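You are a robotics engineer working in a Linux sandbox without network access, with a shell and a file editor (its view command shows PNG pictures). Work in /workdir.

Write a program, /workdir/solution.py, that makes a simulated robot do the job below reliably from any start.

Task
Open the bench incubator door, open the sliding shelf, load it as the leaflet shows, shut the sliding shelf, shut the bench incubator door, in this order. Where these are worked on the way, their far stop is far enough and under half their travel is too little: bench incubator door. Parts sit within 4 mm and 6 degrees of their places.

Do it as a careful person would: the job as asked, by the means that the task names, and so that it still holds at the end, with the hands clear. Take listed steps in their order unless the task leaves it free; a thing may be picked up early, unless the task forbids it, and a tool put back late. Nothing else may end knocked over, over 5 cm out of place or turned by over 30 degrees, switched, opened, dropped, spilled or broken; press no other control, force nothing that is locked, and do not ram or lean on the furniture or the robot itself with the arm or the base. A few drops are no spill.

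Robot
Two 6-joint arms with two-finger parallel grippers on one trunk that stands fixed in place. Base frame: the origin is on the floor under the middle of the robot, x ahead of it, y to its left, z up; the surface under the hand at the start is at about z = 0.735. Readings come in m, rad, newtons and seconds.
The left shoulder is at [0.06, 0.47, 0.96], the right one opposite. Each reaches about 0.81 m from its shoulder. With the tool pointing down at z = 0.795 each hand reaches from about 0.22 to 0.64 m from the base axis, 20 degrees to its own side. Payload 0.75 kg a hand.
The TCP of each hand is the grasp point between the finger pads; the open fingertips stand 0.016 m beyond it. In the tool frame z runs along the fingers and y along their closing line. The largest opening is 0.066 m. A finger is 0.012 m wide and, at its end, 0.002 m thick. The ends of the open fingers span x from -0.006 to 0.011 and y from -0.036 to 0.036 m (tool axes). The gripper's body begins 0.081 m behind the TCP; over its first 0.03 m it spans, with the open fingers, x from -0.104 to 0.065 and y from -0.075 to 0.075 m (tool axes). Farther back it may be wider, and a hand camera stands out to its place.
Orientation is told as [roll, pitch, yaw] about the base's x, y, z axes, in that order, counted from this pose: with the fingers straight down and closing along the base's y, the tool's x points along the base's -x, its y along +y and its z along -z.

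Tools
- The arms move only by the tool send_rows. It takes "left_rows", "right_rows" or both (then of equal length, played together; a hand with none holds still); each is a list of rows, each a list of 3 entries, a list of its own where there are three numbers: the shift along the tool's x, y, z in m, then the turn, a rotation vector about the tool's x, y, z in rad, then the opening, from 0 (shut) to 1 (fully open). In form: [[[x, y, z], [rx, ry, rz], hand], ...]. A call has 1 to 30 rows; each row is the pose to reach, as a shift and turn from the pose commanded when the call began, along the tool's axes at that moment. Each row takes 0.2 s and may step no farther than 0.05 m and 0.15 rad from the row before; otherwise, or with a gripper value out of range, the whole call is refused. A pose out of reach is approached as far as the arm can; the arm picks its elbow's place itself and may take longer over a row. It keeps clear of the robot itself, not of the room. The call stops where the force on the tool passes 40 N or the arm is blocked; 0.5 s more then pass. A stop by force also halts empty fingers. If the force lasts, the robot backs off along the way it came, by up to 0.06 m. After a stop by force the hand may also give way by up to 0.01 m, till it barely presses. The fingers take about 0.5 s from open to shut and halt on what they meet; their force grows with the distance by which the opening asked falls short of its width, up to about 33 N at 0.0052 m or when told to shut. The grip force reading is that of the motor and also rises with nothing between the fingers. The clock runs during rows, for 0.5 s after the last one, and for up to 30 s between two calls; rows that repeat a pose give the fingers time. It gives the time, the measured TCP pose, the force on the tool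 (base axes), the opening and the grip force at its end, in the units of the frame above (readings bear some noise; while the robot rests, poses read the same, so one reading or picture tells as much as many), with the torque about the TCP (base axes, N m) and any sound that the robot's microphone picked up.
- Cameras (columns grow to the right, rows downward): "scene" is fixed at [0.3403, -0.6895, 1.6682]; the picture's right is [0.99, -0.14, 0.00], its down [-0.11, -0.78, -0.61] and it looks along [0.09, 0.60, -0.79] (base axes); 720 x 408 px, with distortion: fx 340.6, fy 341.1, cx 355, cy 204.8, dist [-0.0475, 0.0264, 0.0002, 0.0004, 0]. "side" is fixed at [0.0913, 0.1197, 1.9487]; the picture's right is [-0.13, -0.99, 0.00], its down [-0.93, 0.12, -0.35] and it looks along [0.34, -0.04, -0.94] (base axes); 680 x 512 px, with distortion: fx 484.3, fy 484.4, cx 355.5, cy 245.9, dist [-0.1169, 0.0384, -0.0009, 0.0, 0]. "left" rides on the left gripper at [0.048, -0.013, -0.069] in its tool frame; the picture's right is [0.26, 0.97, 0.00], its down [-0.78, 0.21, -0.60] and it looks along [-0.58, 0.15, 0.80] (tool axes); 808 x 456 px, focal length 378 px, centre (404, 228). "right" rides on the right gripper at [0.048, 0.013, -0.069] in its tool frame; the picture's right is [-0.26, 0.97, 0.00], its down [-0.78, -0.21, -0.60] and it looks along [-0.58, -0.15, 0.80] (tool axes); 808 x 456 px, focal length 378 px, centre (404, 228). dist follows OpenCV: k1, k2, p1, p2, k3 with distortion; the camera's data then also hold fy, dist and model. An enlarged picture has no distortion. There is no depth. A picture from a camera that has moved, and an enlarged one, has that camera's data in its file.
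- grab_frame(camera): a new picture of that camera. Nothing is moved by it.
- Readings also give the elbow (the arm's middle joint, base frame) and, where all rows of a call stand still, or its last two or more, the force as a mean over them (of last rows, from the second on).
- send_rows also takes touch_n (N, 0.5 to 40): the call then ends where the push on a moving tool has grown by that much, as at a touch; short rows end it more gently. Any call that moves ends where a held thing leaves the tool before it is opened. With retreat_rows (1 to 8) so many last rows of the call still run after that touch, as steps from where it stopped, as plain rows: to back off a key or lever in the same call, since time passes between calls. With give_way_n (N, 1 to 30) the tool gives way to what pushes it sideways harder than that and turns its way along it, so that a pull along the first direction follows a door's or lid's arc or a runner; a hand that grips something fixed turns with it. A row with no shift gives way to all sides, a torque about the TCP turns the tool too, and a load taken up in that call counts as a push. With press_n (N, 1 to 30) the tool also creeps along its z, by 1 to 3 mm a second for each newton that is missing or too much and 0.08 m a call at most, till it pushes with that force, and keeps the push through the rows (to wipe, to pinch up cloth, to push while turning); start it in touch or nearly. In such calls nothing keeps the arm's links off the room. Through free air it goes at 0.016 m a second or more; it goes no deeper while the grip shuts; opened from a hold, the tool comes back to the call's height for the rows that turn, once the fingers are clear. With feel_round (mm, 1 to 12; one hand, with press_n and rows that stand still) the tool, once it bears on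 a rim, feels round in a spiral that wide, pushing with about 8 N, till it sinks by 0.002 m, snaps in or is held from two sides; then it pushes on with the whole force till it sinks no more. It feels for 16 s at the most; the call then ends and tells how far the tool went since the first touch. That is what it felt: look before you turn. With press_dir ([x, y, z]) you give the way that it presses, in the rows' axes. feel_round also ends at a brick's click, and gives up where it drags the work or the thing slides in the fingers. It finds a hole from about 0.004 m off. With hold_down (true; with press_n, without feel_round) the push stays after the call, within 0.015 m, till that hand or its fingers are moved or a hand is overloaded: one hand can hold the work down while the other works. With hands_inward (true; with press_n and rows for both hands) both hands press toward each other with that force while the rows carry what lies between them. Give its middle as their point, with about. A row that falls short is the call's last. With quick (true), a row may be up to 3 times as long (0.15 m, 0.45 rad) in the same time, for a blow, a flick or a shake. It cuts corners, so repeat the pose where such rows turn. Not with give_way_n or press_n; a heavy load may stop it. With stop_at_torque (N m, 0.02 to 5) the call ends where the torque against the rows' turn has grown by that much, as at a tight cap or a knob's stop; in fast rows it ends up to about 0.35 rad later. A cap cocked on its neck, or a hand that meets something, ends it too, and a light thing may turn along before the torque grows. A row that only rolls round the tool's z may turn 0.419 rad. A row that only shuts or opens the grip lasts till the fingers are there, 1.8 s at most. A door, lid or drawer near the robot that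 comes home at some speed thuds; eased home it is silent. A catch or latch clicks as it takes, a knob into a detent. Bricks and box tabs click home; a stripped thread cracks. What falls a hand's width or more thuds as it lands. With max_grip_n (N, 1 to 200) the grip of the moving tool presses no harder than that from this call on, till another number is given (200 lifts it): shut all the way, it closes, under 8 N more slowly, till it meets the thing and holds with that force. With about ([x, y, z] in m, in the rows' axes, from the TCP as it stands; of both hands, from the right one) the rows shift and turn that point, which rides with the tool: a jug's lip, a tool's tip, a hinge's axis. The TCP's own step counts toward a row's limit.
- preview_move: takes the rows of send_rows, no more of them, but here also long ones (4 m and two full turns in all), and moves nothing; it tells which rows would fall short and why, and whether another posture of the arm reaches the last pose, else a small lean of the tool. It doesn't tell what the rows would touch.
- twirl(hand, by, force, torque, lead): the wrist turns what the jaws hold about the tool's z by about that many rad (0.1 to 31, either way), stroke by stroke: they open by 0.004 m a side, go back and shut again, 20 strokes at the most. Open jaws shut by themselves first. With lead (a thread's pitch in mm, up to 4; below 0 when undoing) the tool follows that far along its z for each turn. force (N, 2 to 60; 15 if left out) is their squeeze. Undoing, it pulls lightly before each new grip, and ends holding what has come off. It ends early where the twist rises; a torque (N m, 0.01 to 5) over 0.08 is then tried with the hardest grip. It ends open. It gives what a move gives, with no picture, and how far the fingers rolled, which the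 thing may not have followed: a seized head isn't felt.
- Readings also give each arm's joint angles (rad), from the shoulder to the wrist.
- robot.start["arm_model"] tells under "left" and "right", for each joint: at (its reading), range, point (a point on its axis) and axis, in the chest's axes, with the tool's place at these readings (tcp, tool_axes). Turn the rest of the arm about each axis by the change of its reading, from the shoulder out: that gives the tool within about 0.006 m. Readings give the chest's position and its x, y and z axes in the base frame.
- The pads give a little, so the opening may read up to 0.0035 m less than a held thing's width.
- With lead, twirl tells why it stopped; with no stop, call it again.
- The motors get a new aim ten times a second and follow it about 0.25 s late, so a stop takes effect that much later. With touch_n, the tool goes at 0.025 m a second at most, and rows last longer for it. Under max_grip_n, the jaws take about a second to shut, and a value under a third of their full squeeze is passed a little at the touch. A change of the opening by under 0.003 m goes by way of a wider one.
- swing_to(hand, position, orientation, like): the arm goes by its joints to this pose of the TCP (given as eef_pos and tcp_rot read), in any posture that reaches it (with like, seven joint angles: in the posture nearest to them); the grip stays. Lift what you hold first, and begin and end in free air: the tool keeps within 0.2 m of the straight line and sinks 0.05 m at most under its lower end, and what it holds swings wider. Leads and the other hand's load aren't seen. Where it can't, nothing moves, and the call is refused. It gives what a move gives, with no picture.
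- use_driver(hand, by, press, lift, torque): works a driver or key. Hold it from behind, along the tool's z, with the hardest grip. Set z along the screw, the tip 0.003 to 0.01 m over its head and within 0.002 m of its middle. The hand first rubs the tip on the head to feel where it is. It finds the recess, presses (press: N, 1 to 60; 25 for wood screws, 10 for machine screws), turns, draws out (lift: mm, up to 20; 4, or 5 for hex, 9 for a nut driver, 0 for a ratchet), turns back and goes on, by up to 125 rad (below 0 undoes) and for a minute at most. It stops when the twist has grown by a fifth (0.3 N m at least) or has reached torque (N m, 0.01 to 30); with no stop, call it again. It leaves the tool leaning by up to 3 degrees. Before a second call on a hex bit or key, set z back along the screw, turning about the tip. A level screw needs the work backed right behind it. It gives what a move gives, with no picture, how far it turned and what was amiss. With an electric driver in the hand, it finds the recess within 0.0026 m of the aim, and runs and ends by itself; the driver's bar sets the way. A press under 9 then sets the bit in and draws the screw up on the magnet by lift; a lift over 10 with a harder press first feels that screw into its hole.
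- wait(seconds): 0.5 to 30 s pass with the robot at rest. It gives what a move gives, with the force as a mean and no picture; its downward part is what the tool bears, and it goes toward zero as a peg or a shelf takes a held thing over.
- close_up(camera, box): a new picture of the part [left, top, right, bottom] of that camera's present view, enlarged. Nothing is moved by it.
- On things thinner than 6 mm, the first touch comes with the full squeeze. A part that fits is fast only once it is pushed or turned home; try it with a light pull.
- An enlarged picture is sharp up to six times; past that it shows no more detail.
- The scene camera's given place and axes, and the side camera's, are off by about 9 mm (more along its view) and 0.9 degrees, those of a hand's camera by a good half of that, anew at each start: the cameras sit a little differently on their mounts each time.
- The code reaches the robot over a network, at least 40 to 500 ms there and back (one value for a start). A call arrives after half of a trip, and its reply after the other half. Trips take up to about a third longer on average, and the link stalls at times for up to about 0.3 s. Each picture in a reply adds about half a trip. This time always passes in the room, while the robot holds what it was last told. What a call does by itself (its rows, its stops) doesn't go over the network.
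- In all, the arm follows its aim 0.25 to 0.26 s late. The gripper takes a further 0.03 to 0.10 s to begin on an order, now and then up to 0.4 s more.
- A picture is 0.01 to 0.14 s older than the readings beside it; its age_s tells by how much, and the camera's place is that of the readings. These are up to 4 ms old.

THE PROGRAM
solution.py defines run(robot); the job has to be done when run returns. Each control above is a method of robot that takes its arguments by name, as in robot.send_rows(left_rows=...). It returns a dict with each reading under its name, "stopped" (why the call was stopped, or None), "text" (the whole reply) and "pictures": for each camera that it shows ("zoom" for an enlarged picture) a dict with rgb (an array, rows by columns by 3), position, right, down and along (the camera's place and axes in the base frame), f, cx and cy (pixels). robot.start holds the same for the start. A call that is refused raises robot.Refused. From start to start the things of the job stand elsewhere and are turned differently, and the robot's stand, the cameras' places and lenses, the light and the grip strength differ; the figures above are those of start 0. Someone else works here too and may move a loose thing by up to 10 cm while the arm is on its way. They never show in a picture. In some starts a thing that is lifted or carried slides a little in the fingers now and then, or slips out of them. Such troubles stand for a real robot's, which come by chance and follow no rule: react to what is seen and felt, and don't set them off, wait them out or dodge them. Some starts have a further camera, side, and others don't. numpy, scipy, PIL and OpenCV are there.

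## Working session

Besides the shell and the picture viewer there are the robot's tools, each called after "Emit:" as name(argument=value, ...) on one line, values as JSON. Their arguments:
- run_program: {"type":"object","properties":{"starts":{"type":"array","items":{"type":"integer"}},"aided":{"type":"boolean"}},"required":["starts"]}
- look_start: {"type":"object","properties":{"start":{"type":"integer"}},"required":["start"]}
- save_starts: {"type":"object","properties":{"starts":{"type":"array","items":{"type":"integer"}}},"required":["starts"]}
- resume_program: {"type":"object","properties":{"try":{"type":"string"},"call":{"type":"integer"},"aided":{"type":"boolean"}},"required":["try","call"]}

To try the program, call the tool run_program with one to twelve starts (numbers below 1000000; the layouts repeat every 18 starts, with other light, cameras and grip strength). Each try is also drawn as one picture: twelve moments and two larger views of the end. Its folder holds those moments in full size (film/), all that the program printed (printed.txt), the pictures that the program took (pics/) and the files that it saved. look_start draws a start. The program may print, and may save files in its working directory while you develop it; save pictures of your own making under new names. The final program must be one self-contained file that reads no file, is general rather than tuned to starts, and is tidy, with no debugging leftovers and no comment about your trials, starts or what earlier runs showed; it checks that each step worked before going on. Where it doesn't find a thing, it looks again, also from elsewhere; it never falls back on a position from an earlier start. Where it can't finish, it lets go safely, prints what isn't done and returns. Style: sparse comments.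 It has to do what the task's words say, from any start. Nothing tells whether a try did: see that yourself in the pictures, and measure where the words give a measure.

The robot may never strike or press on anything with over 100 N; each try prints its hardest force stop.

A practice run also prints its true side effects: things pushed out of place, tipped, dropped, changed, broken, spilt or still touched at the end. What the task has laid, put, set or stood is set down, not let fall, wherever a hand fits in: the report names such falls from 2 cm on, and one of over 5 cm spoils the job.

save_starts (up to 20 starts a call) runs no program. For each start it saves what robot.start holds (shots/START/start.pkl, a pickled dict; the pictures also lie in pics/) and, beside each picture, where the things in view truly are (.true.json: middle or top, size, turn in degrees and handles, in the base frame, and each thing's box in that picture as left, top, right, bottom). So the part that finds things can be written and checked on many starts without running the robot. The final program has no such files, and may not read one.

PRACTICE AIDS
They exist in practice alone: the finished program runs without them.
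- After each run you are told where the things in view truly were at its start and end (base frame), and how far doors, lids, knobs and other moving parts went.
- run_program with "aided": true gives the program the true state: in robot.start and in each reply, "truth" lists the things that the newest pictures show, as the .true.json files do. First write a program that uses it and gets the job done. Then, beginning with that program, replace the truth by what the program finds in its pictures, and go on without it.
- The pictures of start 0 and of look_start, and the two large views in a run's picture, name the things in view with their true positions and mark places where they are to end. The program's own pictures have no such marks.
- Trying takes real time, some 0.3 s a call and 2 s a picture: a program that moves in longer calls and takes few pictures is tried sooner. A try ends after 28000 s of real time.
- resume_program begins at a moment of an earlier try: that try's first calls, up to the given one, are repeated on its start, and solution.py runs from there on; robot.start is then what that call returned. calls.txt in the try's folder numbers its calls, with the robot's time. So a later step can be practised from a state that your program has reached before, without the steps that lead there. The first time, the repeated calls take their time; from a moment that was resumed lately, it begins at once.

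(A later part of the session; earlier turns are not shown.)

```bash
cd /workdir && ./lg 033_start226 | sed -n '/shutting the shelf/,$p' | head -80; echo ------; ./lg 033_start218 | sed -n '/shutting the shelf/,$p' | head -60
```

```text
[991] ==== STEP 19 shutting the shelf t 2120.8 cpu 203
[994] reach [-0.6 -1.5 0.1]
[997] shelf 0.006 0.0081 [-13.6 13.4 2.6]
[998] shelf 0.005 0.0066 [-13.1 13.8 3.7]
[999] shelf 0.004 0.0061 [-13.1 13.4 5.]
[1000] shelf 0.003 0.0048 [-13.6 13.5 5.6]
[1001] shelf 0.002 0.0041 [-12.8 14. 4.6]
[1002] shelf 0.001 0.0033 [-13. 13.5 4.3]
[1003] shelf 0.0 0.0028 [-18. 18.8 6.3]
[1004] shelf -0.001 0.0027 [-17.7 18.1 7.2]
[1005] shelf -0.002 0.0027 [-21.5 19.1 9.5]
[1010] reach [0.7 -0.3 1.9]
[1011] reach [0.5 -1.1 0.1]
[1013] shelf 0.006 0.008 [14.3 -16.9 -8.6]
[1014] shelf 0.005 0.0082 [-12.7 11.5 4.9]
[1015] shelf 0.004 0.007 [-12.5 12.6 5.4]
[1018] !!!! RETRY the shelf is not shut
[1022] reach [0.4 -0.7 1.]
[1024] shelf 0.006 0.0068 [-9. 11.2 4.2]
[1025] shelf 0.005 0.0063 [-12.5 14.7 4.6]
[1026] shelf 0.004 0.0051 [-12.7 14.5 5.1]
[1027] shelf 0.003 0.0042 [-13. 13.2 4.4]
[1028] shelf 0.002 0.0032 [-12.6 13.7 4.5]
[1029] shelf 0.001 0.0027 [-17.4 19.1 6.4]
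[1030] shelf 0.0 0.0026 [-15.6 14.1 6.9]
[1031] shelf -0.001 0.0026 [-20.3 19.1 7.7]
[1036] reach [0.7 -1.3 0.8]
[1038] shelf 0.006 0.0071 [14. -15.5 -11.]
[1039] shelf 0.005 0.0059 [-9.5 10.4 5.5]
[1040] shelf 0.004 0.0053 [-11.5 12.5 5.9]
[1043] !!!! RETRY the shelf is not shut
[1048] reach [-0.4 -0.3 0.8]
[1050] shelf 0.006 0.0065 [14.1 -13.9 -9.4]
[1051] shelf 0.005 0.0064 [-7.1 5.5 4.9]
[1052] shelf 0.004 0.006 [-10.9 11.5 4.8]
[1057] reach [0.2 -1.1 1.3]
[1059] shelf 0.006 0.0057 [-8.5 10.9 4.]
[1060] shelf 0.005 0.0051 [-12. 15.5 5.6]
[1061] shelf 0.004 0.0047 [-11.7 14.1 5.]
[1062] shelf 0.003 0.0038 [-12.4 14.8 5.3]
[1063] shelf 0.002 0.0034 [-11.5 10.1 5.6]
[1064] shelf 0.001 0.0031 [-16. 15.5 6.1]
[1068] ==== STEP 20 shutting the door t 2232.3 cpu 203
[1072] reach [-0.9 1. -0.5]
[1074] door [59.9 59.8] [-7.8 -21.8 -3.6]
[1081] see door 0.73 102 [59.8 60.4] [60.3, -0.0, 7.0]
[1084] reach [-2. -0. -0.3]
[1085] reach [-1.6 -0.6 -2.6]
[1086] reach [-0.8 -0.5 -0.7]
[1089] door [1.5 0.8] [-13. 8.9 -0.4]
[1090] REPLY ['heard: click']
[1090] door [0.8 0.2] [-14.9 10.5 -0.4]
[1091] door [0.1 0.1] [-21.1 12.1 0.8]
[1097] see door 0.88 131 [0.1 0.2] [-0.0, -0.0]
[1098] ==== STEP 21 clearing the hands t 2304.5 cpu 204
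[1102] ==== STEP 22 END t 2312.0 cpu 205
[1102] cpu 204.5026 MB 243
------
[898] ==== STEP 19 shutting the shelf t 2069.6 cpu 190
[901] reach [0.7 -1.4 0.5]
[904] shelf 0.006 0.0087 [-14.2 19.5 4.9]
[905] shelf 0.005 0.0082 [-14.8 17.9 5.8]
[906] shelf 0.004 0.0064 [-14.3 18.1 6.]
[907] shelf 0.003 0.0058 [-14.8 19.7 4.4]
[908] shelf 0.002 0.0041 [-14.8 18.8 6.]
[909] shelf 0.001 0.0036 [-14.3 17.8 6.3]
[910] shelf 0.0 0.0033 [-17.2 22.5 7.]
[911] shelf -0.001 0.0032 [-18. 20. 7.9]
[912] shelf -0.002 0.0032 [-22.2 26. 8.2]
[917] reach [0.7 -0. 0.5]
[919] shelf 0.006 0.006 [15.6 -20.4 -8.7]
[920] shelf 0.005 0.0061 [-11.9 16.9 4.1]
[921] shelf 0.004 0.0052 [-13.8 19.8 5.6]
[924] !!!! RETRY the shelf is not shut
[928] reach [0.6 0.4 -0.1]
[930] shelf 0.006 0.0075 [15.1 -22. -8.4]
[931] shelf 0.005 0.0065 [-13.9 20.8 3.9]
[932] shelf 0.004 0.0049 [-15.6 22.7 5.3]
[937] reach [1.3 -0.6 0.1]
[939] shelf 0.006 0.0054 [13.3 -15.1 -9.]
[940] shelf 0.005 0.0054 [-11.5 15.3 5.8]
[941] shelf 0.004 0.0049 [-15.9 19.7 5.8]
[945] ==== STEP 20 shutting the door t 2146.8 cpu 190
[949] reach [-1.3 0.7 -0.8]
[951] door [49.2 49.2] [-9.5 -21.9 -3.9]
[958] see door 0.78 76 [49.2 49.] [49.0, -0.0]
[961] reach [-0.3 -0. -0.5]
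[963] door [1.5 1.1] [-15. 14. -3.6]
[964] REPLY ['heard: click']
[964] door [0.8 0.4] [-16.7 14.3 -4.1]
[965] door [0.1 0.] [-20.4 15.8 -2.8]
[971] see door 0.8 68 [0. 0.1] [0.0, -0.0]
[972] ==== STEP 21 clearing the hands t 2218.6 cpu 191
[976] ==== STEP 22 END t 2226.7 cpu 191
[976] cpu 191.3436 MB 240
```

```bash
cd /workdir && cat src/i_job.py
```

```text
# ---------------------------------------------------------------- the job

SURVEY = ((0.33, 0.99, 1.2, 0.15), (0.29, 1.04, 0.1, -0.4), (0.26, 0.95, -0.4, 0.0),
          (0.37, 1.04, -1.4, -0.15), (0.42, 1.05, -2.7, 0.15))
DOOR_HOLD = flat(-0.047, 0.31, 0.179) @ pose(DOWN) @ flat(-PAD)
SHELF_HOLD = flat(-0.108, 0.031, 0.0245) @ pose(about(1, -0.9) @ DOWN) @ flat(-PAD, 0, -0.008)
RELAY_AREA = block((-310, -150), (-170, 200), (0, 16))
SEARCH_PLACES = np.array(list(itertools.product((0.3, 0.48), np.arange(-0.5, 0.6, 0.18))))


def take_stock(shots):
    cabinet = find_cabinet(shots)
    if cabinet is None:
        raise Retry("the incubator was not found")
    bench = Bench(cabinet)
    for kind, count in STOCK.items():
        fits = spot(kind, shots, TABLE + kind.raised, bench.furniture(), most=count + 1)
        fits.sort(key=lambda fit: -fit.support)
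        dbg('found', kind.name, [(round(float(f.score), 2), round(float(f.support), 2)) for f in fits])  # DEV
        if len(fits) < count or fits[count - 1].support < GOOD_FIT:
            raise Retry(f"not every {kind.name} was found")
        bench.things += [Thing(kind, fit.frame) for fit in fits[:count]]
    return bench


class Job:
    def __init__(self, robot):
        link = Link(robot)
        self.hands = self.left, self.right = Hand(link, "left"), Hand(link, "right")
        self.left.other, self.right.other = self.right, self.left
        self.bench, self.seats = None, leaflet()
        self.sweep_rows = itertools.cycle(np.add.outer([0.01, -0.06, -0.025], 0.14 * np.arange(4)))
        self.loader, self.drawn = self.left, SHELF_ENOUGH

    def sweep(self):
        """Pictures from all over the bench, each time from other places."""
        shots, rows = [], next(self.sweep_rows)
        self.right.follow(self.right.angles(self.right.rest), 0.045)
        for hand in self.hands:
            for row, y in enumerate(rows):
                for x, z, yaw, lean in SURVEY[::(-1) ** (row + 1)]:
                    q = hand.angles(flat(x, hand.side * y, z, hand.side * (yaw + 0.2 * row - 0.3))
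                                    @ pose(about(1, lean) @ DOWN))
                    if hand.allows(q, 0.04):
                        hand.follow(q, 0.045)
                        shots.append(hand.look())
            hand.follow(hand.angles(hand.rest), 0.045)
        return shots

    def survey(self):
        shots = self.sweep()
        calibration = Calibration(self.hands, shots)
        bench = take_stock(shots)
        calibration.level([(thing.kind.edges, thing.frame, TABLE + thing.kind.raised) for thing in bench.things],
                          bench.furniture())
        bench = take_stock(shots)
        flasks = join(*[thing.solid for thing in bench.things if thing.kind.raised]).reshape(-1, 3) * 1000
        bench.tray = block(*np.c_[flasks.min(0) - 20, flasks.max(0) + 20][:2], (0, flasks[:, 2].min()))
        self.bench = self.left.bench = self.right.bench = bench

    def swing_door(self, hand, angles):
        """Lead the door by its handle through these angles, till it stays behind or its catch has taken."""
        bench = self.bench
        hand.opening = 0.036
        hold = bench.door_at(bench.angle) @ DOOR_HOLD
        hand.travel(shifted(hold, 0.06 * UP))
        hand.reach(hold)
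        hand.grip(0)
        start, clicks = bench.angle - bench.bearing(hand.tool), hand.link.clicks
        try:
            if not 0.008 < hand.gap < 0.015:
                raise Retry("the grip missed the door's handle")
            for before, angle in itertools.pairwise([bench.angle, *angles]):
                arc = [bench.door_at(step) @ DOOR_HOLD for step in np.linspace(before, angle, 12)[1:]]
                hand.follow(hand.angles(arc), 0.012)
                dbg('   door', np.degrees([angle, start + bench.bearing(hand.tool)]), hand.force)  # DEV
                lag = (angle - start - bench.bearing(hand.tool)) * np.sign(angle - before)
                if (lag > 0.013 and angle != angles[0]) or (hand.link.clicks > clicks and angle < 0.003):
                    break
        finally:
            bench.angle = start + bench.bearing(hand.tool)
            hand.release(0.036, 0.05)
            self.see_door(hand)

    def see_door(self, hand):
        bench = self.bench
        frame = bench.door_at(bench.angle)
        for shot in itertools.islice(hand.views(carry(frame, DOOR_EDGES[DOOR_EDGES[:, 0, 1] > 0.2, 0])), 3):
            fit = Fit(DOOR_EDGES, frame, [shot], [0, 0, 0, 0, 0, 0.06], bench.solids())
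            dbg('   see door', round(fit.support, 2), fit.count, np.degrees([bench.angle, bench.angle + fit.change[5]]), moving())  # DEV
            if fit.support > GOOD_FIT:
                bench.angle += fit.change[5]
                return

    def halfway(self):
        """The angle of the door at which its handle is as near to one arm as to the other."""
        return min(np.linspace(0.3, 1.2, 30), key=lambda angle: abs((self.bench.door_at(angle) @ DOOR_HOLD)[1, 3]))

    def bring_door(self, angles):
        """Swing the door to these angles, each arm doing its own part of the way."""
        halfway, way = self.halfway(), 1 if angles[0] > 1.2 else -1
        first, second = self.hands[::way]
        if (halfway - self.bench.angle) * way > 0.1:
            self.swing_door(first, [halfway])
        if abs(angles[0] - halfway) > 0.1:
            self.swing_door(second, angles)

    def open_door(self):
        self.bring_door(np.radians(np.arange(78, 96, 0.7)))
        if self.bench.angle < DOOR_ENOUGH:
            raise Retry("the door is not open far enough")

    def shut_door(self):
        if self.bench.angle > DOOR_SHUT:
            self.bring_door(np.radians(np.arange(1.5, -3, -0.7)))
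        if self.bench.angle > DOOR_SHUT:
            raise Retry("the door is not shut")

    def slide_shelf(self, places):
        """Lead the shelf by its handle through these places, till it meets a stop. Tells whether it did."""
        bench, hand = self.bench, self.left
        self.hand_shelf_to(hand)
        hand.opening = 0.03
        hold = bench.deck @ SHELF_HOLD
        hand.travel(hold @ flat(z=-0.05))
        hand.reach(hold)
        hand.grip(0)
        start, forces, lags = hand.tool[0, 3], [], []
        try:
            if not 0.005 < hand.gap < 0.013:
                raise Retry("the grip missed the shelf's handle")
            for place in places:
                hand.line(bench.deck @ flat(bench.out - place) @ SHELF_HOLD, 0.008)
                forces.append(hand.force)
                lags.append(hand.tool[0, 3] + place)
                dbg('   shelf', place, bench.out + start - hand.tool[0, 3], hand.force)  # DEV
                rises = norm(forces[-2:] - forces[0])
                if rises[-1] > 8.5 and (rises[0] > 5 or abs(lags[-1] - lags[0]) > 0.002):
                    return True
            return False
        finally:
            bench.slide(bench.deck @ flat(hand.tool[0, 3] - start))
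            hand.release(0.03, 0.045)
            self.see_shelf()

    def see_shelf(self):
        bench, spread = self.bench, [0.012, 0.005, 0.004, 0, 0, 0.012]
        if bench.out < 0.05:
            return
        shots = list(itertools.islice(self.loader.views(carry(bench.deck, SHELF_EDGES[::20, 0] + 0.002 * UP)), 3))
        if not bench.refit_shelf(shots, spread):
            bench.refit_shelf(shots, spread, np.arange(-0.016, bench.out + 0.008, 0.016))

    def hand_shelf_to(self, hand):
        """The arms differ by a few millimetres, so the one that works at the shelf measures it itself."""
        if hand is not self.loader:
            self.loader = hand
            self.see_shelf()

    def open_shelf(self):
        for enough in (SHELF_ENOUGH, SHELF_ENOUGH - 0.008):
            self.slide_shelf(SHELF_OUT + np.array([-0.008, -0.003, 0.001]))
            if self.bench.out > enough:
                self.drawn = self.bench.out
                return
        raise Retry("the shelf is not out far enough")

    def shut_shelf(self):
        for enough in (0.0025, 0.005):
            if self.slide_shelf(np.arange(0.006, -0.02, -0.001)) and self.bench.out < enough:
                return
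        raise Retry("the shelf is not shut")

    def loose(self, *kinds):
        return [thing for kind in kinds for thing in self.bench.things if thing.kind is kind and not thing.seated]

    def carry_out(self, move):
        say(move)  # DEV
        if move.cost > TOUCHING:
            raise Retry(f"there is no way to move the {move.thing.kind.name}")
        if move.spot is None or move.spot[2, 3] > TABLE + 0.04:
            self.hand_shelf_to(move.arm)
        move.arm.pick(move.thing, move.grasp)
        if move.spot is not None:
            move.arm.set_down(move.spot)
            self.seek_lost()

    def goal_of(self, thing, bench):
        return next(seat for seat in self.seats if seat.kind is thing.kind and not seat.filled).goal(bench)

    def make_room(self):
        """Move aside what the open door and shelf would cover, unless that is easier once the door is open."""
        bench, later = self.bench, self.bench.opened(SHELF_OUT)
        keep_clear = join(later.fittings(), carry(bench.cabinet, RELAY_AREA))
        self.tidy()
        for thing in [thing for thing in self.loose(*STOCK) if not bench.on_shelf(thing)] * 2:
            goal = self.goal_of(thing, later)
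            if (in_the_open(thing.kind, thing.frame[None], keep_clear)[0]
                    and (thing.kind.raised or Router(self.hands, thing, goal, later, later).here.min() < 40)):
                continue
            move, put_off = (Router(self.hands, thing, goal, now, later, keep_clear).relay()
                             for now in (bench, bench.opened(0)))
            if move.cost < min(TOUCHING, put_off.cost + 20):
                self.carry_out(move)
            elif put_off.cost < TOUCHING:
                keep_clear = join(keep_clear, carry(put_off.spot, thing.kind.solid))

    def next_move(self, seat):
        """The best carry toward filling a seat. What lies astray on the shelf is dealt with first."""
        bench = self.bench
        astray = [thing for thing in self.loose(*STOCK) if bench.on_shelf(thing)]
        for thing in astray:
            if thing.kind is not seat.kind:
                return Router(self.hands, thing, self.goal_of(thing, bench), bench, bench).relay()
        if astray and seat.kind is PAN:
            return Move(0, astray[0], (self.left, PAN_PINCH))
        routers = [Router(self.hands, thing, seat.goal(bench), bench, bench)
                   for thing in astray or self.loose(seat.kind)]
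        move = min((router.direct() for router in routers), key=lambda move: move.cost)
        if seat.kind is PAN:
            move.spot = seat.goal(bench)
        if move.cost > min(TOUCHING, routers[0].there.min() + 40):
            move = min([move] + [router.relay() for router in routers], key=lambda move: move.cost)
        return move

    def uncover(self, thing):
        """Take away what keeps the hands from a thing: shelf, door, or else its nearest neighbour."""
        bench = self.bench
        ways = ((0.055, DOOR_OPEN), (0.055, self.halfway()), (0.025, 0.3))
        costs = [Router(self.hands, thing, thing.frame, bench.opened(*way), bench).here.min() for way in ways]
        dbg('   UNCOVER', thing.kind.name, costs)  # DEV
        around = carry(flat(*thing.frame[:2, 3], TABLE), block((-110, 110), (-110, 110), (0, 50)))
        neighbours = [other for other in self.loose(*STOCK)
                      if other is not thing and clearance(other.solid[None], around)[0] < 0]
        if min(costs) < TOUCHING:
            out, angle = ways[np.argmin(costs + np.array([0, 30, 60]))]
            self.slide_shelf([out])
            if angle < DOOR_OPEN:
                self.bring_door([angle])
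        elif neighbours:
            other = min(neighbours, key=lambda other: clearance(other.solid[None], thing.solid, 0.2)[0])
            self.carry_out(Router(self.hands, other, self.goal_of(other, bench), bench, bench, around).relay())
        else:
            raise Mishap(f"no hand can get at the {thing.kind.name}")

    def tidy(self):
        """Find what is lost, and stand up what has fallen over."""
        for _ in range(8):
            self.seek_lost()
            thing = next((thing for thing in self.bench.things if thing.fallen), None)
            if thing is None:
                return
            move = Router(self.hands, thing, self.goal_of(thing, self.bench), self.bench, self.bench).righting()
            if move.cost > TOUCHING:
                self.uncover(thing)
            else:
                self.carry_out(move)
        raise Mishap(f"the {thing.kind.name} cannot be stood up again")

    def reopen(self):
        self.tidy()
        if self.bench.angle < DOOR_ENOUGH:
            self.make_room()
            self.open_door()
        if self.bench.out < self.drawn - 0.007:
            self.make_room()
            self.open_shelf()

    def fill(self, seat):
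        for _ in range(10):
            self.reopen()
            if self.check(seat):
                return
            self.reopen()
            move = self.next_move(seat)
            if move.cost > TOUCHING and not self.bench.on_shelf(move.thing):
                self.uncover(move.thing)
                continue
            self.carry_out(move)
            if move.spot is None:
                hand, frame = move.arm, move.arm.suited(seat.frame(self.bench))
                if seat.kind is PAN:
                    self.thread_pan(frame)
                else:
                    hand.bring(frame, seat.depth + HOVER)
                hand.insert(frame, seat.depth)
        raise Mishap(f"the {seat.kind.name} does not get into its place")

    def review(self):
        """The wells are shallow, so the dishes are looked at once more when everything is loaded."""
        for seat in self.seats:
            if seat.kind is DISH:
                self.fill(seat)

    def thread_pan(self, frame):
        """Take the pinched pan, just above the guides, behind the posts to its seat."""
        hand, deck = self.left, self.bench.deck
        start = flat(*hand.thing.frame[:2, 3], deck[2, 3], yaw_of(hand.thing.frame))
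        for stop in [start, *[stop for stop in deck @ PAN_WAY[1:] if stop[1, 3] < start[1, 3] + 0.03], frame]:
            for _ in range(3):
                hand.reach(hand.holding_at(stop, 0.019), 0.003)
                hand.see_load()
                if carry(hand.tool, hand.load)[..., 2].min() > deck[2, 3] + 0.014:
                    break
            else:
                raise Retry("the pan hangs too low")

    def check(self, seat):
        """Look whether the thing that is at a seat sits in it."""
        bench = self.bench
        for thing in bench.things:
            if thing.kind is seat.kind and norm((thing.frame - seat.frame(bench))[:3, 3]) < 0.012:
                views, shots = self.loader.views(thing.points, thing), []
                for _ in range(2):
                    shots += itertools.islice(views, 2)
                    bench.refit_shelf(shots, [0.006, 0, 0.004, 0, 0, 0])
                    fit = thing.kind.fit_leaning(thing.frame, shots, bench.solids(thing))
                    dbg('    check', round(fit.support, 2), fit.count, fit.change * 1e3)  # DEV
                    thing.lost = fit.support < POOR_FIT
                    if not thing.lost:
                        thing.frame = shifted(fit.frame, -bench.seen_high * UP)
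                    if seat.takes(thing, bench):
                        return True
        return False

    def seek_lost(self):
        for thing in self.bench.things * 2:
            if thing.lost:
                self.seek(thing)

    def sight(self, thing, place):
        """Fits of a thing around a place, the best first. It has to rest on something, and not inside it."""
        bench, kind = self.bench, thing.kind
        others = join(*[other.solid for other in bench.things if not other.lost])
        blockers, taken = join(bench.furniture(), others), join(bench.fittings(), others)
        hand = self.left if place[1] > bench.cabinet[1, 3] - 0.12 else self.right
        points = np.c_[circle(0.05, *place, 12), np.full(12, TABLE + 0.03)]
        shots = list(itertools.islice(hand.views(np.vstack([points, points + 0.07 * UP]), thing, (0.24, 0.3)), 4))
        for shot, other in itertools.product(shots, bench.things):
            if other.kind is kind and not other.lost and shot.shows(other.points).any():
                shot.blank(other.points)
        fits = [fit for fit in sightings(kind, shots, blockers, place + [[-0.16], [0.16]])
                if fit.support > GOOD_FIT and fit.count > 80
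                and clearance(carry(fit.frame, kind.solid)[None], taken)[0] > -0.005
                and clearance(carry(fit.frame, kind.solid)[None] - 0.01 * UP, blockers)[0] < 0]
        dbg('   SEEK', kind.name, place * 1e3, len(shots), [(f.frame[:3, 3] * 1e3, round(float(f.support), 2), f.count, off(kind, f.frame)) for f in fits])  # DEV
        return sorted(fits, key=lambda fit: -fit.evidence)

    def seek(self, thing):
        """Look for a thing where it was last, then all over the bench. A faint sighting gets a second look."""
        last, fits = thing.frame[:2, 3], []
        for _ in range(2):
            for place in [last, *sorted(SEARCH_PLACES, key=lambda place: norm(place - last))]:
                seen = self.sight(thing, place)
                if seen and seen[0].evidence < SURE:
                    seen = self.sight(thing, seen[0].frame[:2, 3])
                fits += seen
                if seen and seen[0].evidence >= SURE:
                    break
            if fits:
                thing.frame, thing.lost = max(fits, key=lambda fit: fit.evidence).frame, False
                return
        raise Mishap(f"the {thing.kind.name} cannot be found")

    def clear_hands(self):
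        for hand in self.hands:
            hand.recover()
        for hand in self.hands:
            hand.park()

    def give_up(self):
        if self.bench and self.insist(self.clear_hands):
            for hand in self.hands:
                with contextlib.suppress(Retry):
                    hand.let_go()

    def steps(self):
        return [("looking over the bench", self.survey), ("making room for the door", self.make_room),
                ("opening the door", self.open_door), ("making room for the shelf", self.make_room),
                ("opening the shelf", self.open_shelf),
                *[(f"loading part {number} ({seat.kind.name})", functools.partial(self.fill, seat))
                  for number, seat in enumerate(self.seats, 1)],
                ("checking the dishes", self.review), ("shutting the shelf", self.shut_shelf),
                ("shutting the door", self.shut_door), ("clearing the hands", self.clear_hands)]

    def insist(self, step):
        """Do a step, getting clear and starting afresh after each mishap. Returns the last one if it never works."""
        mishap = None
        for _ in range(10):
            try:
                if mishap and self.bench:
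                    for hand in self.hands:
                        hand.recover()
                    self.see_shelf()
                return step()
            except (Retry, np.linalg.LinAlgError) as latest:
                mishap = latest
                dbg('!!!! RETRY', mishap)  # DEV
            except Mishap as latest:
                return latest
        return mishap


def run(robot):
    job = Job(robot)
    steps = job.steps()
    steps = restore(job, steps)  # DEV
    for number, (name, step) in enumerate(steps):
        checkpoint(job, name)  # DEV
        mishap = job.insist(step)
        if mishap:
            job.give_up()
            print(f"Stopped while {name}: {mishap}. Not done:", ", ".join(name for name, _ in steps[number:]))
            return
```

```bash
cd /workdir && cat src/h_hand.py; cat final.sh mk.sh lg
```

```text
# ---------------------------------------------------------------- handling

HOVER = 0.006
GAZES = np.array([about(2, yaw) @ about(1, lean) @ about(0, roll) @ DOWN for yaw in np.arange(16) * np.pi / 8
                  for lean in (-0.7, -0.35, 0, 0.3, 0.6) for roll in (-0.35, 0, 0.35)])


class Hand(Arm):
    """An arm that knows the bench and handles the things on it."""

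    def __init__(self, link, name):
        super().__init__(link, name)
        self.rest = flat(0.27, self.side * 0.45, 1.05) @ pose(DOWN)
        self.bench = self.other = self.thing = self.held = self.grasp = None

    @property
    def load(self):
        return carry(self.held, self.thing.kind.solid) if self.thing else join()

    @property
    def width(self):
        return self.grasp.width if self.thing else self.opening

    @property
    def world(self):
        return self.bench.solids(self.thing)

    def park(self):
        if norm((self.tool - self.rest)[:3, 3]) > 0.02:
            self.travel(self.rest)

    def travel(self, tool):
        if tool is not self.rest:
            self.other.park()
        self.trim = np.zeros(6)
        up, pace = (tool[2, :3], 0.03) if self.thing else (None, 0.04)
        for leg in Roadmap(self, [self.aimed, self.angles(tool)], self.width, self.world, self.load, up).legs():
            self.follow(leg[1:], pace)

    def clear_of(self, tool, length):
        return way_out(self, tool, self.width, self.world, length, self.load)

    def back_off(self, length):
        self.line(self.clear_of(self.forward(self.aimed), length), 0.012)

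    def views(self, points, without=None, distances=(0.17, 0.22, 0.28)):
        """Pictures of these points, each from another side."""
        sight = carry(self.mount, np.outer(distances, unit(np.array([0, -0.3, 1]))))
        tools = np.concatenate([pose(GAZES, points.mean(0) - GAZES @ reach) for reach in sight])
        tools = tools[hazard(self, tools, SPAN, self.world, roomy=0.03) < 1]
        blockers, sights = self.bench.solids(without), (tools @ self.mount)[:, :3, 3] - points.mean(0)
        shown = np.array([copy.copy(self.open_shot).stand(tool).shows(points, blockers).mean() for tool in tools])
        merit = shown + 0.7 * unit(sights)[:, 2] - norm(sights) + RANDOM.normal(0, 0.02, len(tools))
        while (shown > 0.15).any():
            effort = norm((self.angles(tools) - self.aimed) * LEVERS)
            best = np.argmax(merit - 0.4 * effort + (shown > 0.15) * 100)
            self.travel(tools[best])
            if self.opening < SPAN:
                self.grip(SPAN)
            yield self.watch()
            shown[best] = 0
            merit -= 0.5 * np.exp(-(norm(unit(sights) - unit(sights[best])) / 0.4) ** 2)

    def watch(self):
        """Take a picture, and note which of the things that it should show are gone."""
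        shot = self.look()
        blockers = carry(shot.tool, self.load)
        for thing in self.bench.things:
            if thing is not self.thing and not thing.seated and not thing.lost:
                thing.lost = self.bench.misses(thing, shot, blockers)
        return shot

    def find_again(self, thing):
        """Look at a thing where it is believed to be."""
        for shot in itertools.islice(self.views(thing.points, thing), 3):
            if self.bench.refit(thing, [shot], 0.008):
                return shot
        thing.lost = True
        raise Retry(f"the {thing.kind.name} is not where it was")

    def reach(self, tool, tolerance=0.002):
        self.line(tool, 0.012)
        for _ in range(3):
            dbg('      reach', (self.tool - tool)[:3, 3] * 1e3)  # DEV
            if norm((self.tool - tool)[:3, 3]) < tolerance:
                return
            self.correct()
        if norm((self.tool - tool)[:3, 3]) > 0.006:
            raise Retry(f"something is in the way of the {self.name} hand")

    def approach(self, thing, grasp):
        """Bring the open hand close to a thing, and see that it is still there."""
        for _ in range(2):
            shots, kind = [self.find_again(thing)], thing.kind
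            costs = hold_costs(kind, [(self, grasp)], thing.frame, self.bench.solids(thing))
            thing.frame, self.opening = thing.frame @ kind.turns[costs.argmin()], grasp.wide
            self.travel(self.clear_of(thing.frame @ grasp.tool, 0.035))
            shots.append(self.watch())
            if thing.lost:
                raise Retry(f"the {kind.name} has moved")
            if self.bench.fit(thing, shots[1:], 0.003).support > POOR_FIT + 0.05:
                break
        self.bench.refit(thing, shots, 0.003)

    def pick(self, thing, grasp):
        self.approach(thing, grasp)
        kind, world, hold = thing.kind, self.bench.solids(thing), grasp.tool
        thing.lost = True
        self.reach(thing.frame @ hold)
        self.grip(0)
        dbg('    gripped', kind.name, self.gap, grasp.width)  # DEV
        if not grasp.holds(self.gap):
            self.grip(grasp.wide)
            raise Retry(f"the grip missed the {kind.name}")
        slip = inverse(self.tool) @ thing.frame @ hold
        self.held = twist(np.r_[slip[:3, 3] * [1, 0, 1], rotvec(slip[:3, :3]) * [0, 1, 0]]) @ inverse(grasp.closed)
        self.thing, self.grasp, thing.lost = thing, grasp, False
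        self.trim, self.aimed = np.zeros(6), self.q
        if self.bench.on_shelf(thing):
            self.line(shifted(self.tool, max(depth_of(kind, thing.frame, world) + 0.004, 0.02) * UP), 0.008)
        else:
            self.back_off(0.025)
        self.see_load()

    def see_load(self):
        """Measure how the thing lies between the fingers."""
        if not self.grasp.holds(self.gap):
            raise Retry(f"the {self.thing.kind.name} slipped out")
        shot = self.watch()
        fit = self.grasp.fit(self.thing.kind, shot, self.held, self.world)
        dbg('    load', self.thing.kind.name, round(fit.support, 2), fit.count, fit.change * 1e3, self.gap, off(self.thing.kind, fit.frame))  # DEV
        if fit.support > GOOD_FIT:
            self.held = inverse(shot.tool) @ fit.frame

    def suited(self, frames):
        """That one of the frames, in any of the load's equal turns, which gives the hand most room."""
        frames = (frames[..., None, :, :] @ self.thing.kind.turns).reshape(-1, 4, 4)
        costs = hazard(self, frames @ inverse(self.held), self.grasp.ajar, self.world)
        return frames[np.argmin(costs + 10 * norm((frames - self.tool)[:, :3, 3]))]

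    def bring(self, frame, height):
        """Carry the load to where a short straight move leads to this height above a frame."""
        near = self.clear_of(self.holding_at(frame, height), 0.025)
        self.back_off(0.02)
        self.travel(near)
        self.see_load()

    def holding_at(self, frame, lift=0.0):
        tool = frame @ inverse(self.held)
        q = self.angles(shifted(tool, max(lift, 0) * UP))
        if not self.allows(q, 0.06) or clearance(arm_solids(self, q[None], self.width), self.world)[0] < -0.002:
            raise Retry(f"the hand has no room to set the {self.thing.kind.name} down as it is held")
        return shifted(tool, lift * UP)

    def above(self, frame):
        return (self.tool - frame @ inverse(self.held))[2, 3]

    def set_down(self, frames, leeway=0.011):
        thing, frame = self.thing, self.suited(frames)
        height = depth_of(thing.kind, frame, self.world) + 0.002
        self.bring(frame, height)
        self.line(self.holding_at(frame, height), 0.008)
        for press in (0.001, 0.003):
            self.line(self.holding_at(frame, -press), 0.005)
            if self.above(frame) < 0.001:
                break
        dbg('    down', self.above(frame) * 1e3)  # DEV
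        if self.above(frame) > leeway:
            raise Retry(f"the {thing.kind.name} met something on its way down")
        if frame[2, 3] < TABLE + 0.04:
            self.held = inverse(self.tool) @ shifted(self.tool @ self.held, -self.above(frame) * UP)
        self.release(self.grasp.wide, 0.035)
        thing.frame[:3, :3] = about(2, yaw_of(thing.frame @ inverse(frame))) @ frame[:3, :3]

    def highest(self, frame, held):
        """How far the load is above a frame, with what it has given way in the fingers since it was held so."""
        self.see_load()
        rise = carry(self.tool @ (self.held - held), self.thing.kind.solid)[..., 2].max()
        dbg('    highest', (self.tool @ held - frame)[:3, 3] * 1e3, rise * 1e3)  # DEV
        return (self.tool - frame @ inverse(held))[2, 3] + rise

    def insert(self, middle, depth):
        """Lower the load, which is just above its seat, between guides of this depth."""
        mouth = max(depth - 0.003, 0.6 * depth)
        for x, y in ((0, 0), (0, 0), (-1, 0), (1, 0), (0, 1), (0, -1)):
            frame = flat(0.0014 * x, 0.0014 * y) @ middle
            self.reach(self.holding_at(frame, depth + HOVER), 0.003)
            self.see_load()
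            if norm(rotvec((inverse(self.tool) @ self.holding_at(frame))[:3, :3])) > 0.03:
                self.reach(self.holding_at(frame, depth + HOVER), 0.003)
            held = self.held
            self.aim(self.holding_at(frame, depth - 0.001), held[:3, 3])
            self.dip(self.holding_at(frame, max(depth - 0.01, -0.003))[2, 3])
            height = self.highest(frame, held)
            if height > mouth and depth < 0.0073:
                self.stir()
                height = self.highest(frame, held)
            if 0.0025 < height < mouth:
                self.line(self.holding_at(frame, -0.002), 0.008)
                height = self.highest(frame, held)
            if height < np.clip(mouth, 0.0036, 0.004 + 0.1 * depth):
                return self.release(self.grasp.ajar, 0.035 + depth)
        raise Retry(f"the {self.thing.kind.name} does not go into its place")

    def release(self, opening, length):
        self.relax()
        if self.thing:
            self.thing.frame, self.thing = self.tool @ self.held, None
        self.grip(opening)
        self.back_off(length)

    def recover(self):
        """Get clear after a mishap, and set down what is still in the hand."""
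        self.trim = np.zeros(6)
        self.relax()
        if self.thing and not self.grasp.holds(self.gap):
            self.thing.lost = True
            self.release(self.grasp.ajar, 0.03)
        elif self.thing:
            self.back_off(0.03)
            self.see_load()
            kind = self.thing.kind
            lie = max(kind.lies, key=lambda lie: from_above(kind, lie, inverse(self.held)))
            self.set_down(free_spots(kind, join(self.world, carry(self.tool, self.load)), lie, self.bench.tray), 0.022)
        elif clearance(arm_solids(self, self.q[None], self.width), self.world)[0] < ROOMY:
            self.back_off(0.035)

    def let_go(self):
        """Lower the load where it is, till something bears it, and release it."""
        if self.thing:
            with contextlib.suppress(Retry):
                while (self.tool - self.forward(self.aimed))[2, 3] < 0.005:
                    self.line(shifted(self.forward(self.aimed), -0.004 * UP))
            self.release(self.grasp.ajar, 0.04)
#!/bin/bash
# builds the final solution.py (no dev lines)
cd /workdir; cat src/[a-y]_*.py | grep -v '# DEV$' > solution.py
python3 -m py_compile solution.py && rm -rf __pycache__
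awk 'length>120{print "LONG",NR,length}' solution.py; grep -n 'dbg\|DEV\|os\.\|open(\|pickle\|off(' solution.py | grep -v 'back_off\|reopen\|in_the_open'; wc -l solution.py
#!/bin/bash
# mk.sh [extra.py | 'python line' ...] : builds the development solution
cd /workdir; cat src/*.py > solution.py
for f in "$@"; do if [ -f "$f" ]; then cat "$f" >> solution.py; else echo "$f" >> solution.py; fi; done
python3 -m py_compile solution.py && rm -rf __pycache__
#!/bin/bash
# lg RUNDIR : compact log
grep -v '^  File\|^    [a-z~^]\|^Traceback\|^      *[~^]' /workdir/runs/$1/dbg.txt | sed 's/  */ /g; s/array//g; s/\[ /[/g; s/ \]/]/g'
```

```bash
cd /workdir && for r in runs/0{24,26,29,33}_start*; do b=$(basename $r); echo -n "$b: "; ./lg $b | sed -n '/shutting the shelf/,/shutting the door/p' | grep ' shelf -\?0' | awk '{printf "%s/%.1f ", $3*1000, $4*1000}'; echo; done; grep -i "shelf" runs/033_start218/*.txt | grep -v "^runs/033_start218/dbg" | head; ls runs/033_start218; sed -n 1,79p src/z_dev.py
```

```text
024_start1: 6/9.5 4/7.1 2/4.8 0/2.1 -2/1.0 -4/0.1 -6/0.0 
024_start10: 6/7.4 4/5.2 2/3.2 0/1.7 -2/1.6 -4/1.4 
024_start11: 6/8.6 4/6.0 2/3.9 0/1.8 -2/-0.8 -4/-1.1 -6/-1.3 
024_start12: 6/7.7 4/6.4 2/3.9 0/1.8 -2/0.4 
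024_start13: 6/6.4 4/4.5 2/2.3 0/0.9 -2/-0.3 
024_start14: 6/5.9 4/4.0 2/2.2 0/0.2 -2/0.1 -4/-0.2 
024_start2: 
024_start3: 6/7.7 4/5.9 2/3.9 0/1.4 -2/0.3 -4/0.1 
024_start6: 6/8.2 4/6.2 2/3.7 0/2.1 -2/1.3 -4/1.2 -6/1.1 
024_start8: 
026_start20: 6/4.6 4/2.4 2/1.0 0/0.7 
026_start22: 6/7.6 4/5.2 2/4.1 0/1.7 -2/0.7 -4/0.5 
026_start24: 6/6.1 4/3.7 2/2.6 0/0.4 -2/0.1 -4/-0.1 
026_start26: 6/5.0 4/2.6 2/1.4 0/0.9 
026_start33: 6/8.3 4/6.5 2/3.6 0/1.4 -2/0.5 -4/-0.3 
026_start34: 6/9.8 4/7.2 2/5.2 0/1.7 -2/0.0 -4/-0.5 
026_start35: 6/6.6 4/4.9 2/2.7 0/1.9 -2/1.7 
026_start36: 6/6.8 4/5.4 2/3.4 0/1.6 -2/1.4 -4/1.2 
026_start41: 6/9.7 4/6.7 2/5.2 0/1.5 -2/0.8 -4/0.6 
026_start43: 6/7.5 4/4.8 2/3.1 0/1.6 -2/0.3 -4/0.2 -6/0.2 
029_start202: 6/7.8 5/6.4 4/5.4 3/4.7 2/3.2 1/2.4 0/1.1 -1/0.8 -2/0.7 -3/0.7 -4/0.6 
029_start203: 6/10.7 5/9.0 4/7.7 3/6.5 2/6.1 1/5.0 0/3.7 -1/2.5 -2/1.2 -3/0.6 -4/0.5 -5/0.4 -6/0.4 -7/0.4 
029_start204: 6/7.9 5/7.3 4/6.6 3/5.9 2/5.4 1/3.8 0/2.4 -1/1.2 -2/1.1 -3/1.0 
029_start205: 6/7.8 5/7.1 4/6.1 3/5.4 2/3.4 1/2.5 0/1.6 -1/1.3 -2/1.2 -3/1.1 
029_start206: 
029_start207: 
029_start210: 6/6.3 5/6.1 4/5.8 3/4.5 2/2.1 1/1.9 0/1.7 -1/0.5 -2/0.4 -3/0.4 -4/0.3 
029_start211: 6/7.5 5/6.2 4/5.0 3/4.7 2/3.6 1/2.3 0/1.8 -1/1.7 -2/1.6 
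029_start212: 6/6.9 5/6.3 4/4.6 3/3.8 2/3.5 1/2.0 0/1.2 -1/1.1 -2/1.1 
029_start213: 6/8.3 5/7.5 4/6.4 3/5.6 2/4.7 1/3.2 0/2.3 -1/1.8 -2/1.5 -3/-0.4 -4/-0.8 -5/-0.9 -6/-1.2 
029_start214: 6/7.4 5/6.2 4/4.9 3/4.6 2/3.5 1/1.8 0/1.1 -1/0.6 -2/-0.7 -3/-0.8 -4/-0.9 6/4.7 5/4.8 4/4.7 3/2.4 2/1.3 1/0.1 0/-0.1 -1/-0.9 -2/-1.1 
029_start215: 6/6.6 5/5.2 4/3.8 3/3.3 2/1.9 1/1.1 0/0.8 -1/0.8 -2/0.7 -3/0.6 
033_start216: 6/7.1 5/6.2 4/5.8 3/4.0 2/2.8 1/2.2 0/1.2 -1/0.7 -2/0.5 -3/0.4 
033_start217: 6/8.4 5/7.6 4/5.5 3/4.5 2/3.6 1/2.5 0/1.6 -1/0.3 -2/0.2 -3/0.2 -4/0.1 
033_start218: 6/8.7 5/8.2 4/6.4 3/5.8 2/4.1 1/3.6 0/3.3 -1/3.2 -2/3.2 6/6.0 5/6.1 4/5.2 6/7.5 5/6.5 4/4.9 6/5.4 5/5.4 4/4.9 
033_start219: 6/8.1 5/5.8 4/4.5 3/4.1 2/3.9 1/3.5 0/1.9 -1/1.0 -2/0.9 -3/0.9 
033_start220: 6/8.4 5/6.4 4/4.9 3/4.2 2/2.2 1/0.8 0/0.5 -1/0.4 -2/0.3 -3/0.3 
033_start221: 6/8.7 5/7.5 4/5.6 3/5.3 2/5.1 1/3.8 0/2.2 -1/1.2 -2/0.4 -3/0.4 -4/0.3 -5/0.2 
033_start222: 6/8.8 5/6.9 4/6.5 3/5.7 2/5.0 1/3.8 0/3.3 -1/0.8 -2/-0.1 -3/-0.1 -4/-0.2 -5/-0.3 
033_start223: 6/9.0 5/7.9 4/6.3 3/5.2 2/4.4 1/3.3 0/2.8 -1/1.7 -2/1.3 -3/1.2 -4/1.2 
033_start224: 6/7.9 5/6.6 4/4.4 3/3.2 2/1.9 1/1.1 0/0.8 -1/-0.1 -2/-0.2 -3/-0.2 -4/-0.3 
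033_start225: 6/8.9 5/8.5 4/7.1 3/4.7 2/3.2 1/2.1 0/1.2 -1/-0.1 -2/-0.2 -3/-0.3 -4/-0.4 -5/-0.6 
033_start226: 6/8.1 5/6.6 4/6.1 3/4.8 2/4.1 1/3.3 0/2.8 -1/2.7 -2/2.7 6/8.0 5/8.2 4/7.0 6/6.8 5/6.3 4/5.1 3/4.2 2/3.2 1/2.7 0/2.6 -1/2.6 6/7.1 5/5.9 4/5.3 6/6.5 5/6.4 4/6.0 6/5.7 5/5.1 4/4.7 3/3.8 2/3.4 1/3.1 
033_start227: 6/7.9 5/7.3 4/5.2 3/4.7 2/4.2 1/2.0 0/1.9 -1/1.9 -2/1.8 -3/1.8 -4/1.8 
cal.pkl
calls.txt
dbg.txt
film
film.png
log.pkl
pics
printed.txt
solution.py
state_145_349.2.pkl
state_173_419.5.pkl
state_174_421.8.pkl
state_195_476.9.pkl
state_263_606.2.pkl
state_340_790.9.pkl
state_387_901.5.pkl
state_446_1036.8.pkl
state_508_1199.5.pkl
state_564_1331.4.pkl
state_621_1471.4.pkl
state_652_1536.4.pkl
state_687_1605.7.pkl
state_731_1696.7.pkl
state_797_1852.8.pkl
state_81_206.7.pkl
state_848_1962.0.pkl
state_880_2030.9.pkl
state_898_2069.6.pkl
state_945_2146.8.pkl
state_972_2218.6.pkl
state_976_2226.7.pkl


import glob, os, pickle, time, traceback
_run = run
def wrap(angle, period=2 * np.pi): return (angle + period / 2) % period - period / 2
_DBG = []
_S = dict(base=0, step=0, truth=[], job=None, t=0)
def dbg(*a):
    with open('dbg.txt', 'a') as f, np.printoptions(precision=1, suppress=True, linewidth=200, legacy='1.25'):
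        print(f'[{_S["base"] + len(_DBG)}]', *[round(float(x), 4) if isinstance(x, float) else x for x in a], file=f)
def _to_truth():
    c = _S['job'].bench.cabinet
    return flat(0.51, round(c[1, 3] / 0.05) * 0.05, c[2, 3]) @ inverse(c)
def off(kind, frame):
    if not _S['truth'] or not _S['job'].bench: return ''
    F = _to_truth() @ frame
    if kind is None:
        o = [t['now'] for t in _S['truth'] if t['name'] == 'sliding shelf']
        return (F[:3, 3] - [0.6287 - o[0], round(F[1, 3] / 0.05) * 0.05, 0.823]) * 1e3 if o else ''
    T = [t for t in _S['truth'] if 'size' in t and 'centre' in t and t['name'].split()[-1] == kind.name.split()[-1]]
    if not T: return ''
    P = kind.solid.reshape(-1, 3); c = carry(F, (P.min(0) + P.max(0)) / 2); t = min(T, key=lambda t: norm(c - t['centre']))
    yaw = np.radians(t['yaw'] + 90 * (kind.name[-5:] in ('flask', 'rrier')))
    return f"{((c - t['centre']) * 1e3).round(1).tolist()} {0 if kind.round else np.degrees(wrap(yaw_of(F) - yaw, np.pi)):.1f}deg tilt{t['tilt']}"
def moving(): return [t['now'] for t in _S['truth'] if 'now' in t]
def say(m): dbg('  MOVE', m.thing.kind.name, m.arm.name, round(m.cost), m.grasp.args, m.thing.frame[:2, 3] * 1e3, None if m.spot is None else (m.spot[:2, 3] * 1e3, round(float(yaw_of(m.spot)), 2)))
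def checkpoint(job, name):
    job.left.link.call('wait', seconds=0.5)
    dbg('==== STEP', _S['step'], name, 't', _S['t'], 'cpu', round(time.process_time()))
    b = job.bench
    if b:
        pickle.dump({a.name: (a.offsets, a.mount, a.given_mount) for a in job.hands}, open('cal.pkl', 'wb'))
        pickle.dump(dict(step=_S['step'], bench={k: v for k, v in vars(b).items() if k != 'things'}, things=[(t.kind.name, t.frame) for t in b.things],
                         seats=[int(np.argmin([norm((t.frame - s.frame(b))[:3, 3]) + (t.kind is not s.kind) for t in b.things])) if s.filled else None for s in job.seats], loader=job.loader.name, drawn=job.drawn,
                         hands=[{k: getattr(h, k) for k in ('offsets', 'mount', 'given_mount', 'opening')} for h in job.hands], start=_S['start']),
                    open(f'state_{_S["base"] + len(_DBG)}_{_S["t"]}.pkl', 'wb'))
    _S['step'] += 1
def restore(job, steps):
    _S['job'] = job; st = _S.get('state')
    if st:
        b = job.bench = job.left.bench = job.right.bench = Bench(st['bench']['cabinet']); vars(b).update(st['bench'])
        b.things = [Thing({k.name: k for k in STOCK}[n], f) for n, f in st['things']]
        for s, i in zip(job.seats, st['seats']):
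            if i is not None: s.takes(b.things[i], b)
        job.loader = getattr(job, st.get('loader', 'left')); job.drawn = st.get('drawn', job.drawn)
        job.left.link.call('wait', seconds=0.5)
        for h, v in zip(job.hands, st['hands']): vars(h).update(v); h.aimed = h.q; h.open_shot = h.look()
        _S['step'] = st['step']
    steps = steps[_S['step']:globals().get('LAST_STEP')]
    return experiment(job, steps) or [] if 'experiment' in globals() else steps
def _strip(r):
    r = dict(r); r['pictures'] = {c: {a: b for a, b in p.items() if a != 'rgb'} for c, p in r.get('pictures', {}).items()}
    return r
class _Spy:
    def __init__(s, robot):
        s._r = robot; s.start = robot.start; s.Refused = robot.Refused; s.last = _strip(robot.start)
        if robot.start.get('time_s', 1) > 0:
            f = min(sorted(glob.glob('/workdir/runs/*_' + os.getcwd().split('_')[-1] + '/state_*.pkl'))[::-1], key=lambda f: abs(float(f[:-4].split('_')[-1]) - robot.start['time_s']))
            _S['base'] = int(f.split('_')[-2]); _S['state'] = pickle.load(open(f, 'rb')); s.start = _S['state']['start']; dbg('resumed', f, robot.start['time_s'])
        _S['start'] = _strip(s.start)
    def __getattr__(s, name):
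        def f(**k):
            try: r = getattr(s._r, name)(**k)
            except s.Refused as e:
                _DBG.append(dict(name=name, args=k, reply={'pictures': {}}, read=s.last)); dbg('REFUSED', name, e); raise
            if 'time_s' in r: s.last = _strip(r); _S['t'] = r['time_s']
            if r.get('truth'): _S['truth'] = r['truth']
            _DBG.append(dict(name=name, args=k, reply=_strip(r), read=s.last))
            odd = [l for l in r['text'].split('\n') if not l.startswith(('time_s', 'left_', 'right_', 'chest', 'left joints', 'right joints', 'taken', 'head pan', 'stops so far')) and 'times; it has' not in l]
            if odd: dbg('REPLY', odd)
            return r
        return f
def run(robot):
    try: _run(_Spy(robot)); checkpoint(_S['job'], 'END')
    except Exception:
        dbg(traceback.format_exc()); print("CRASH")
    finally:
        dbg('cpu', time.process_time(), 'MB', __import__('resource').getrusage(0).ru_maxrss // 1024)
        pickle.dump((_S['start'], _DBG), open('log.pkl', 'wb'))
```

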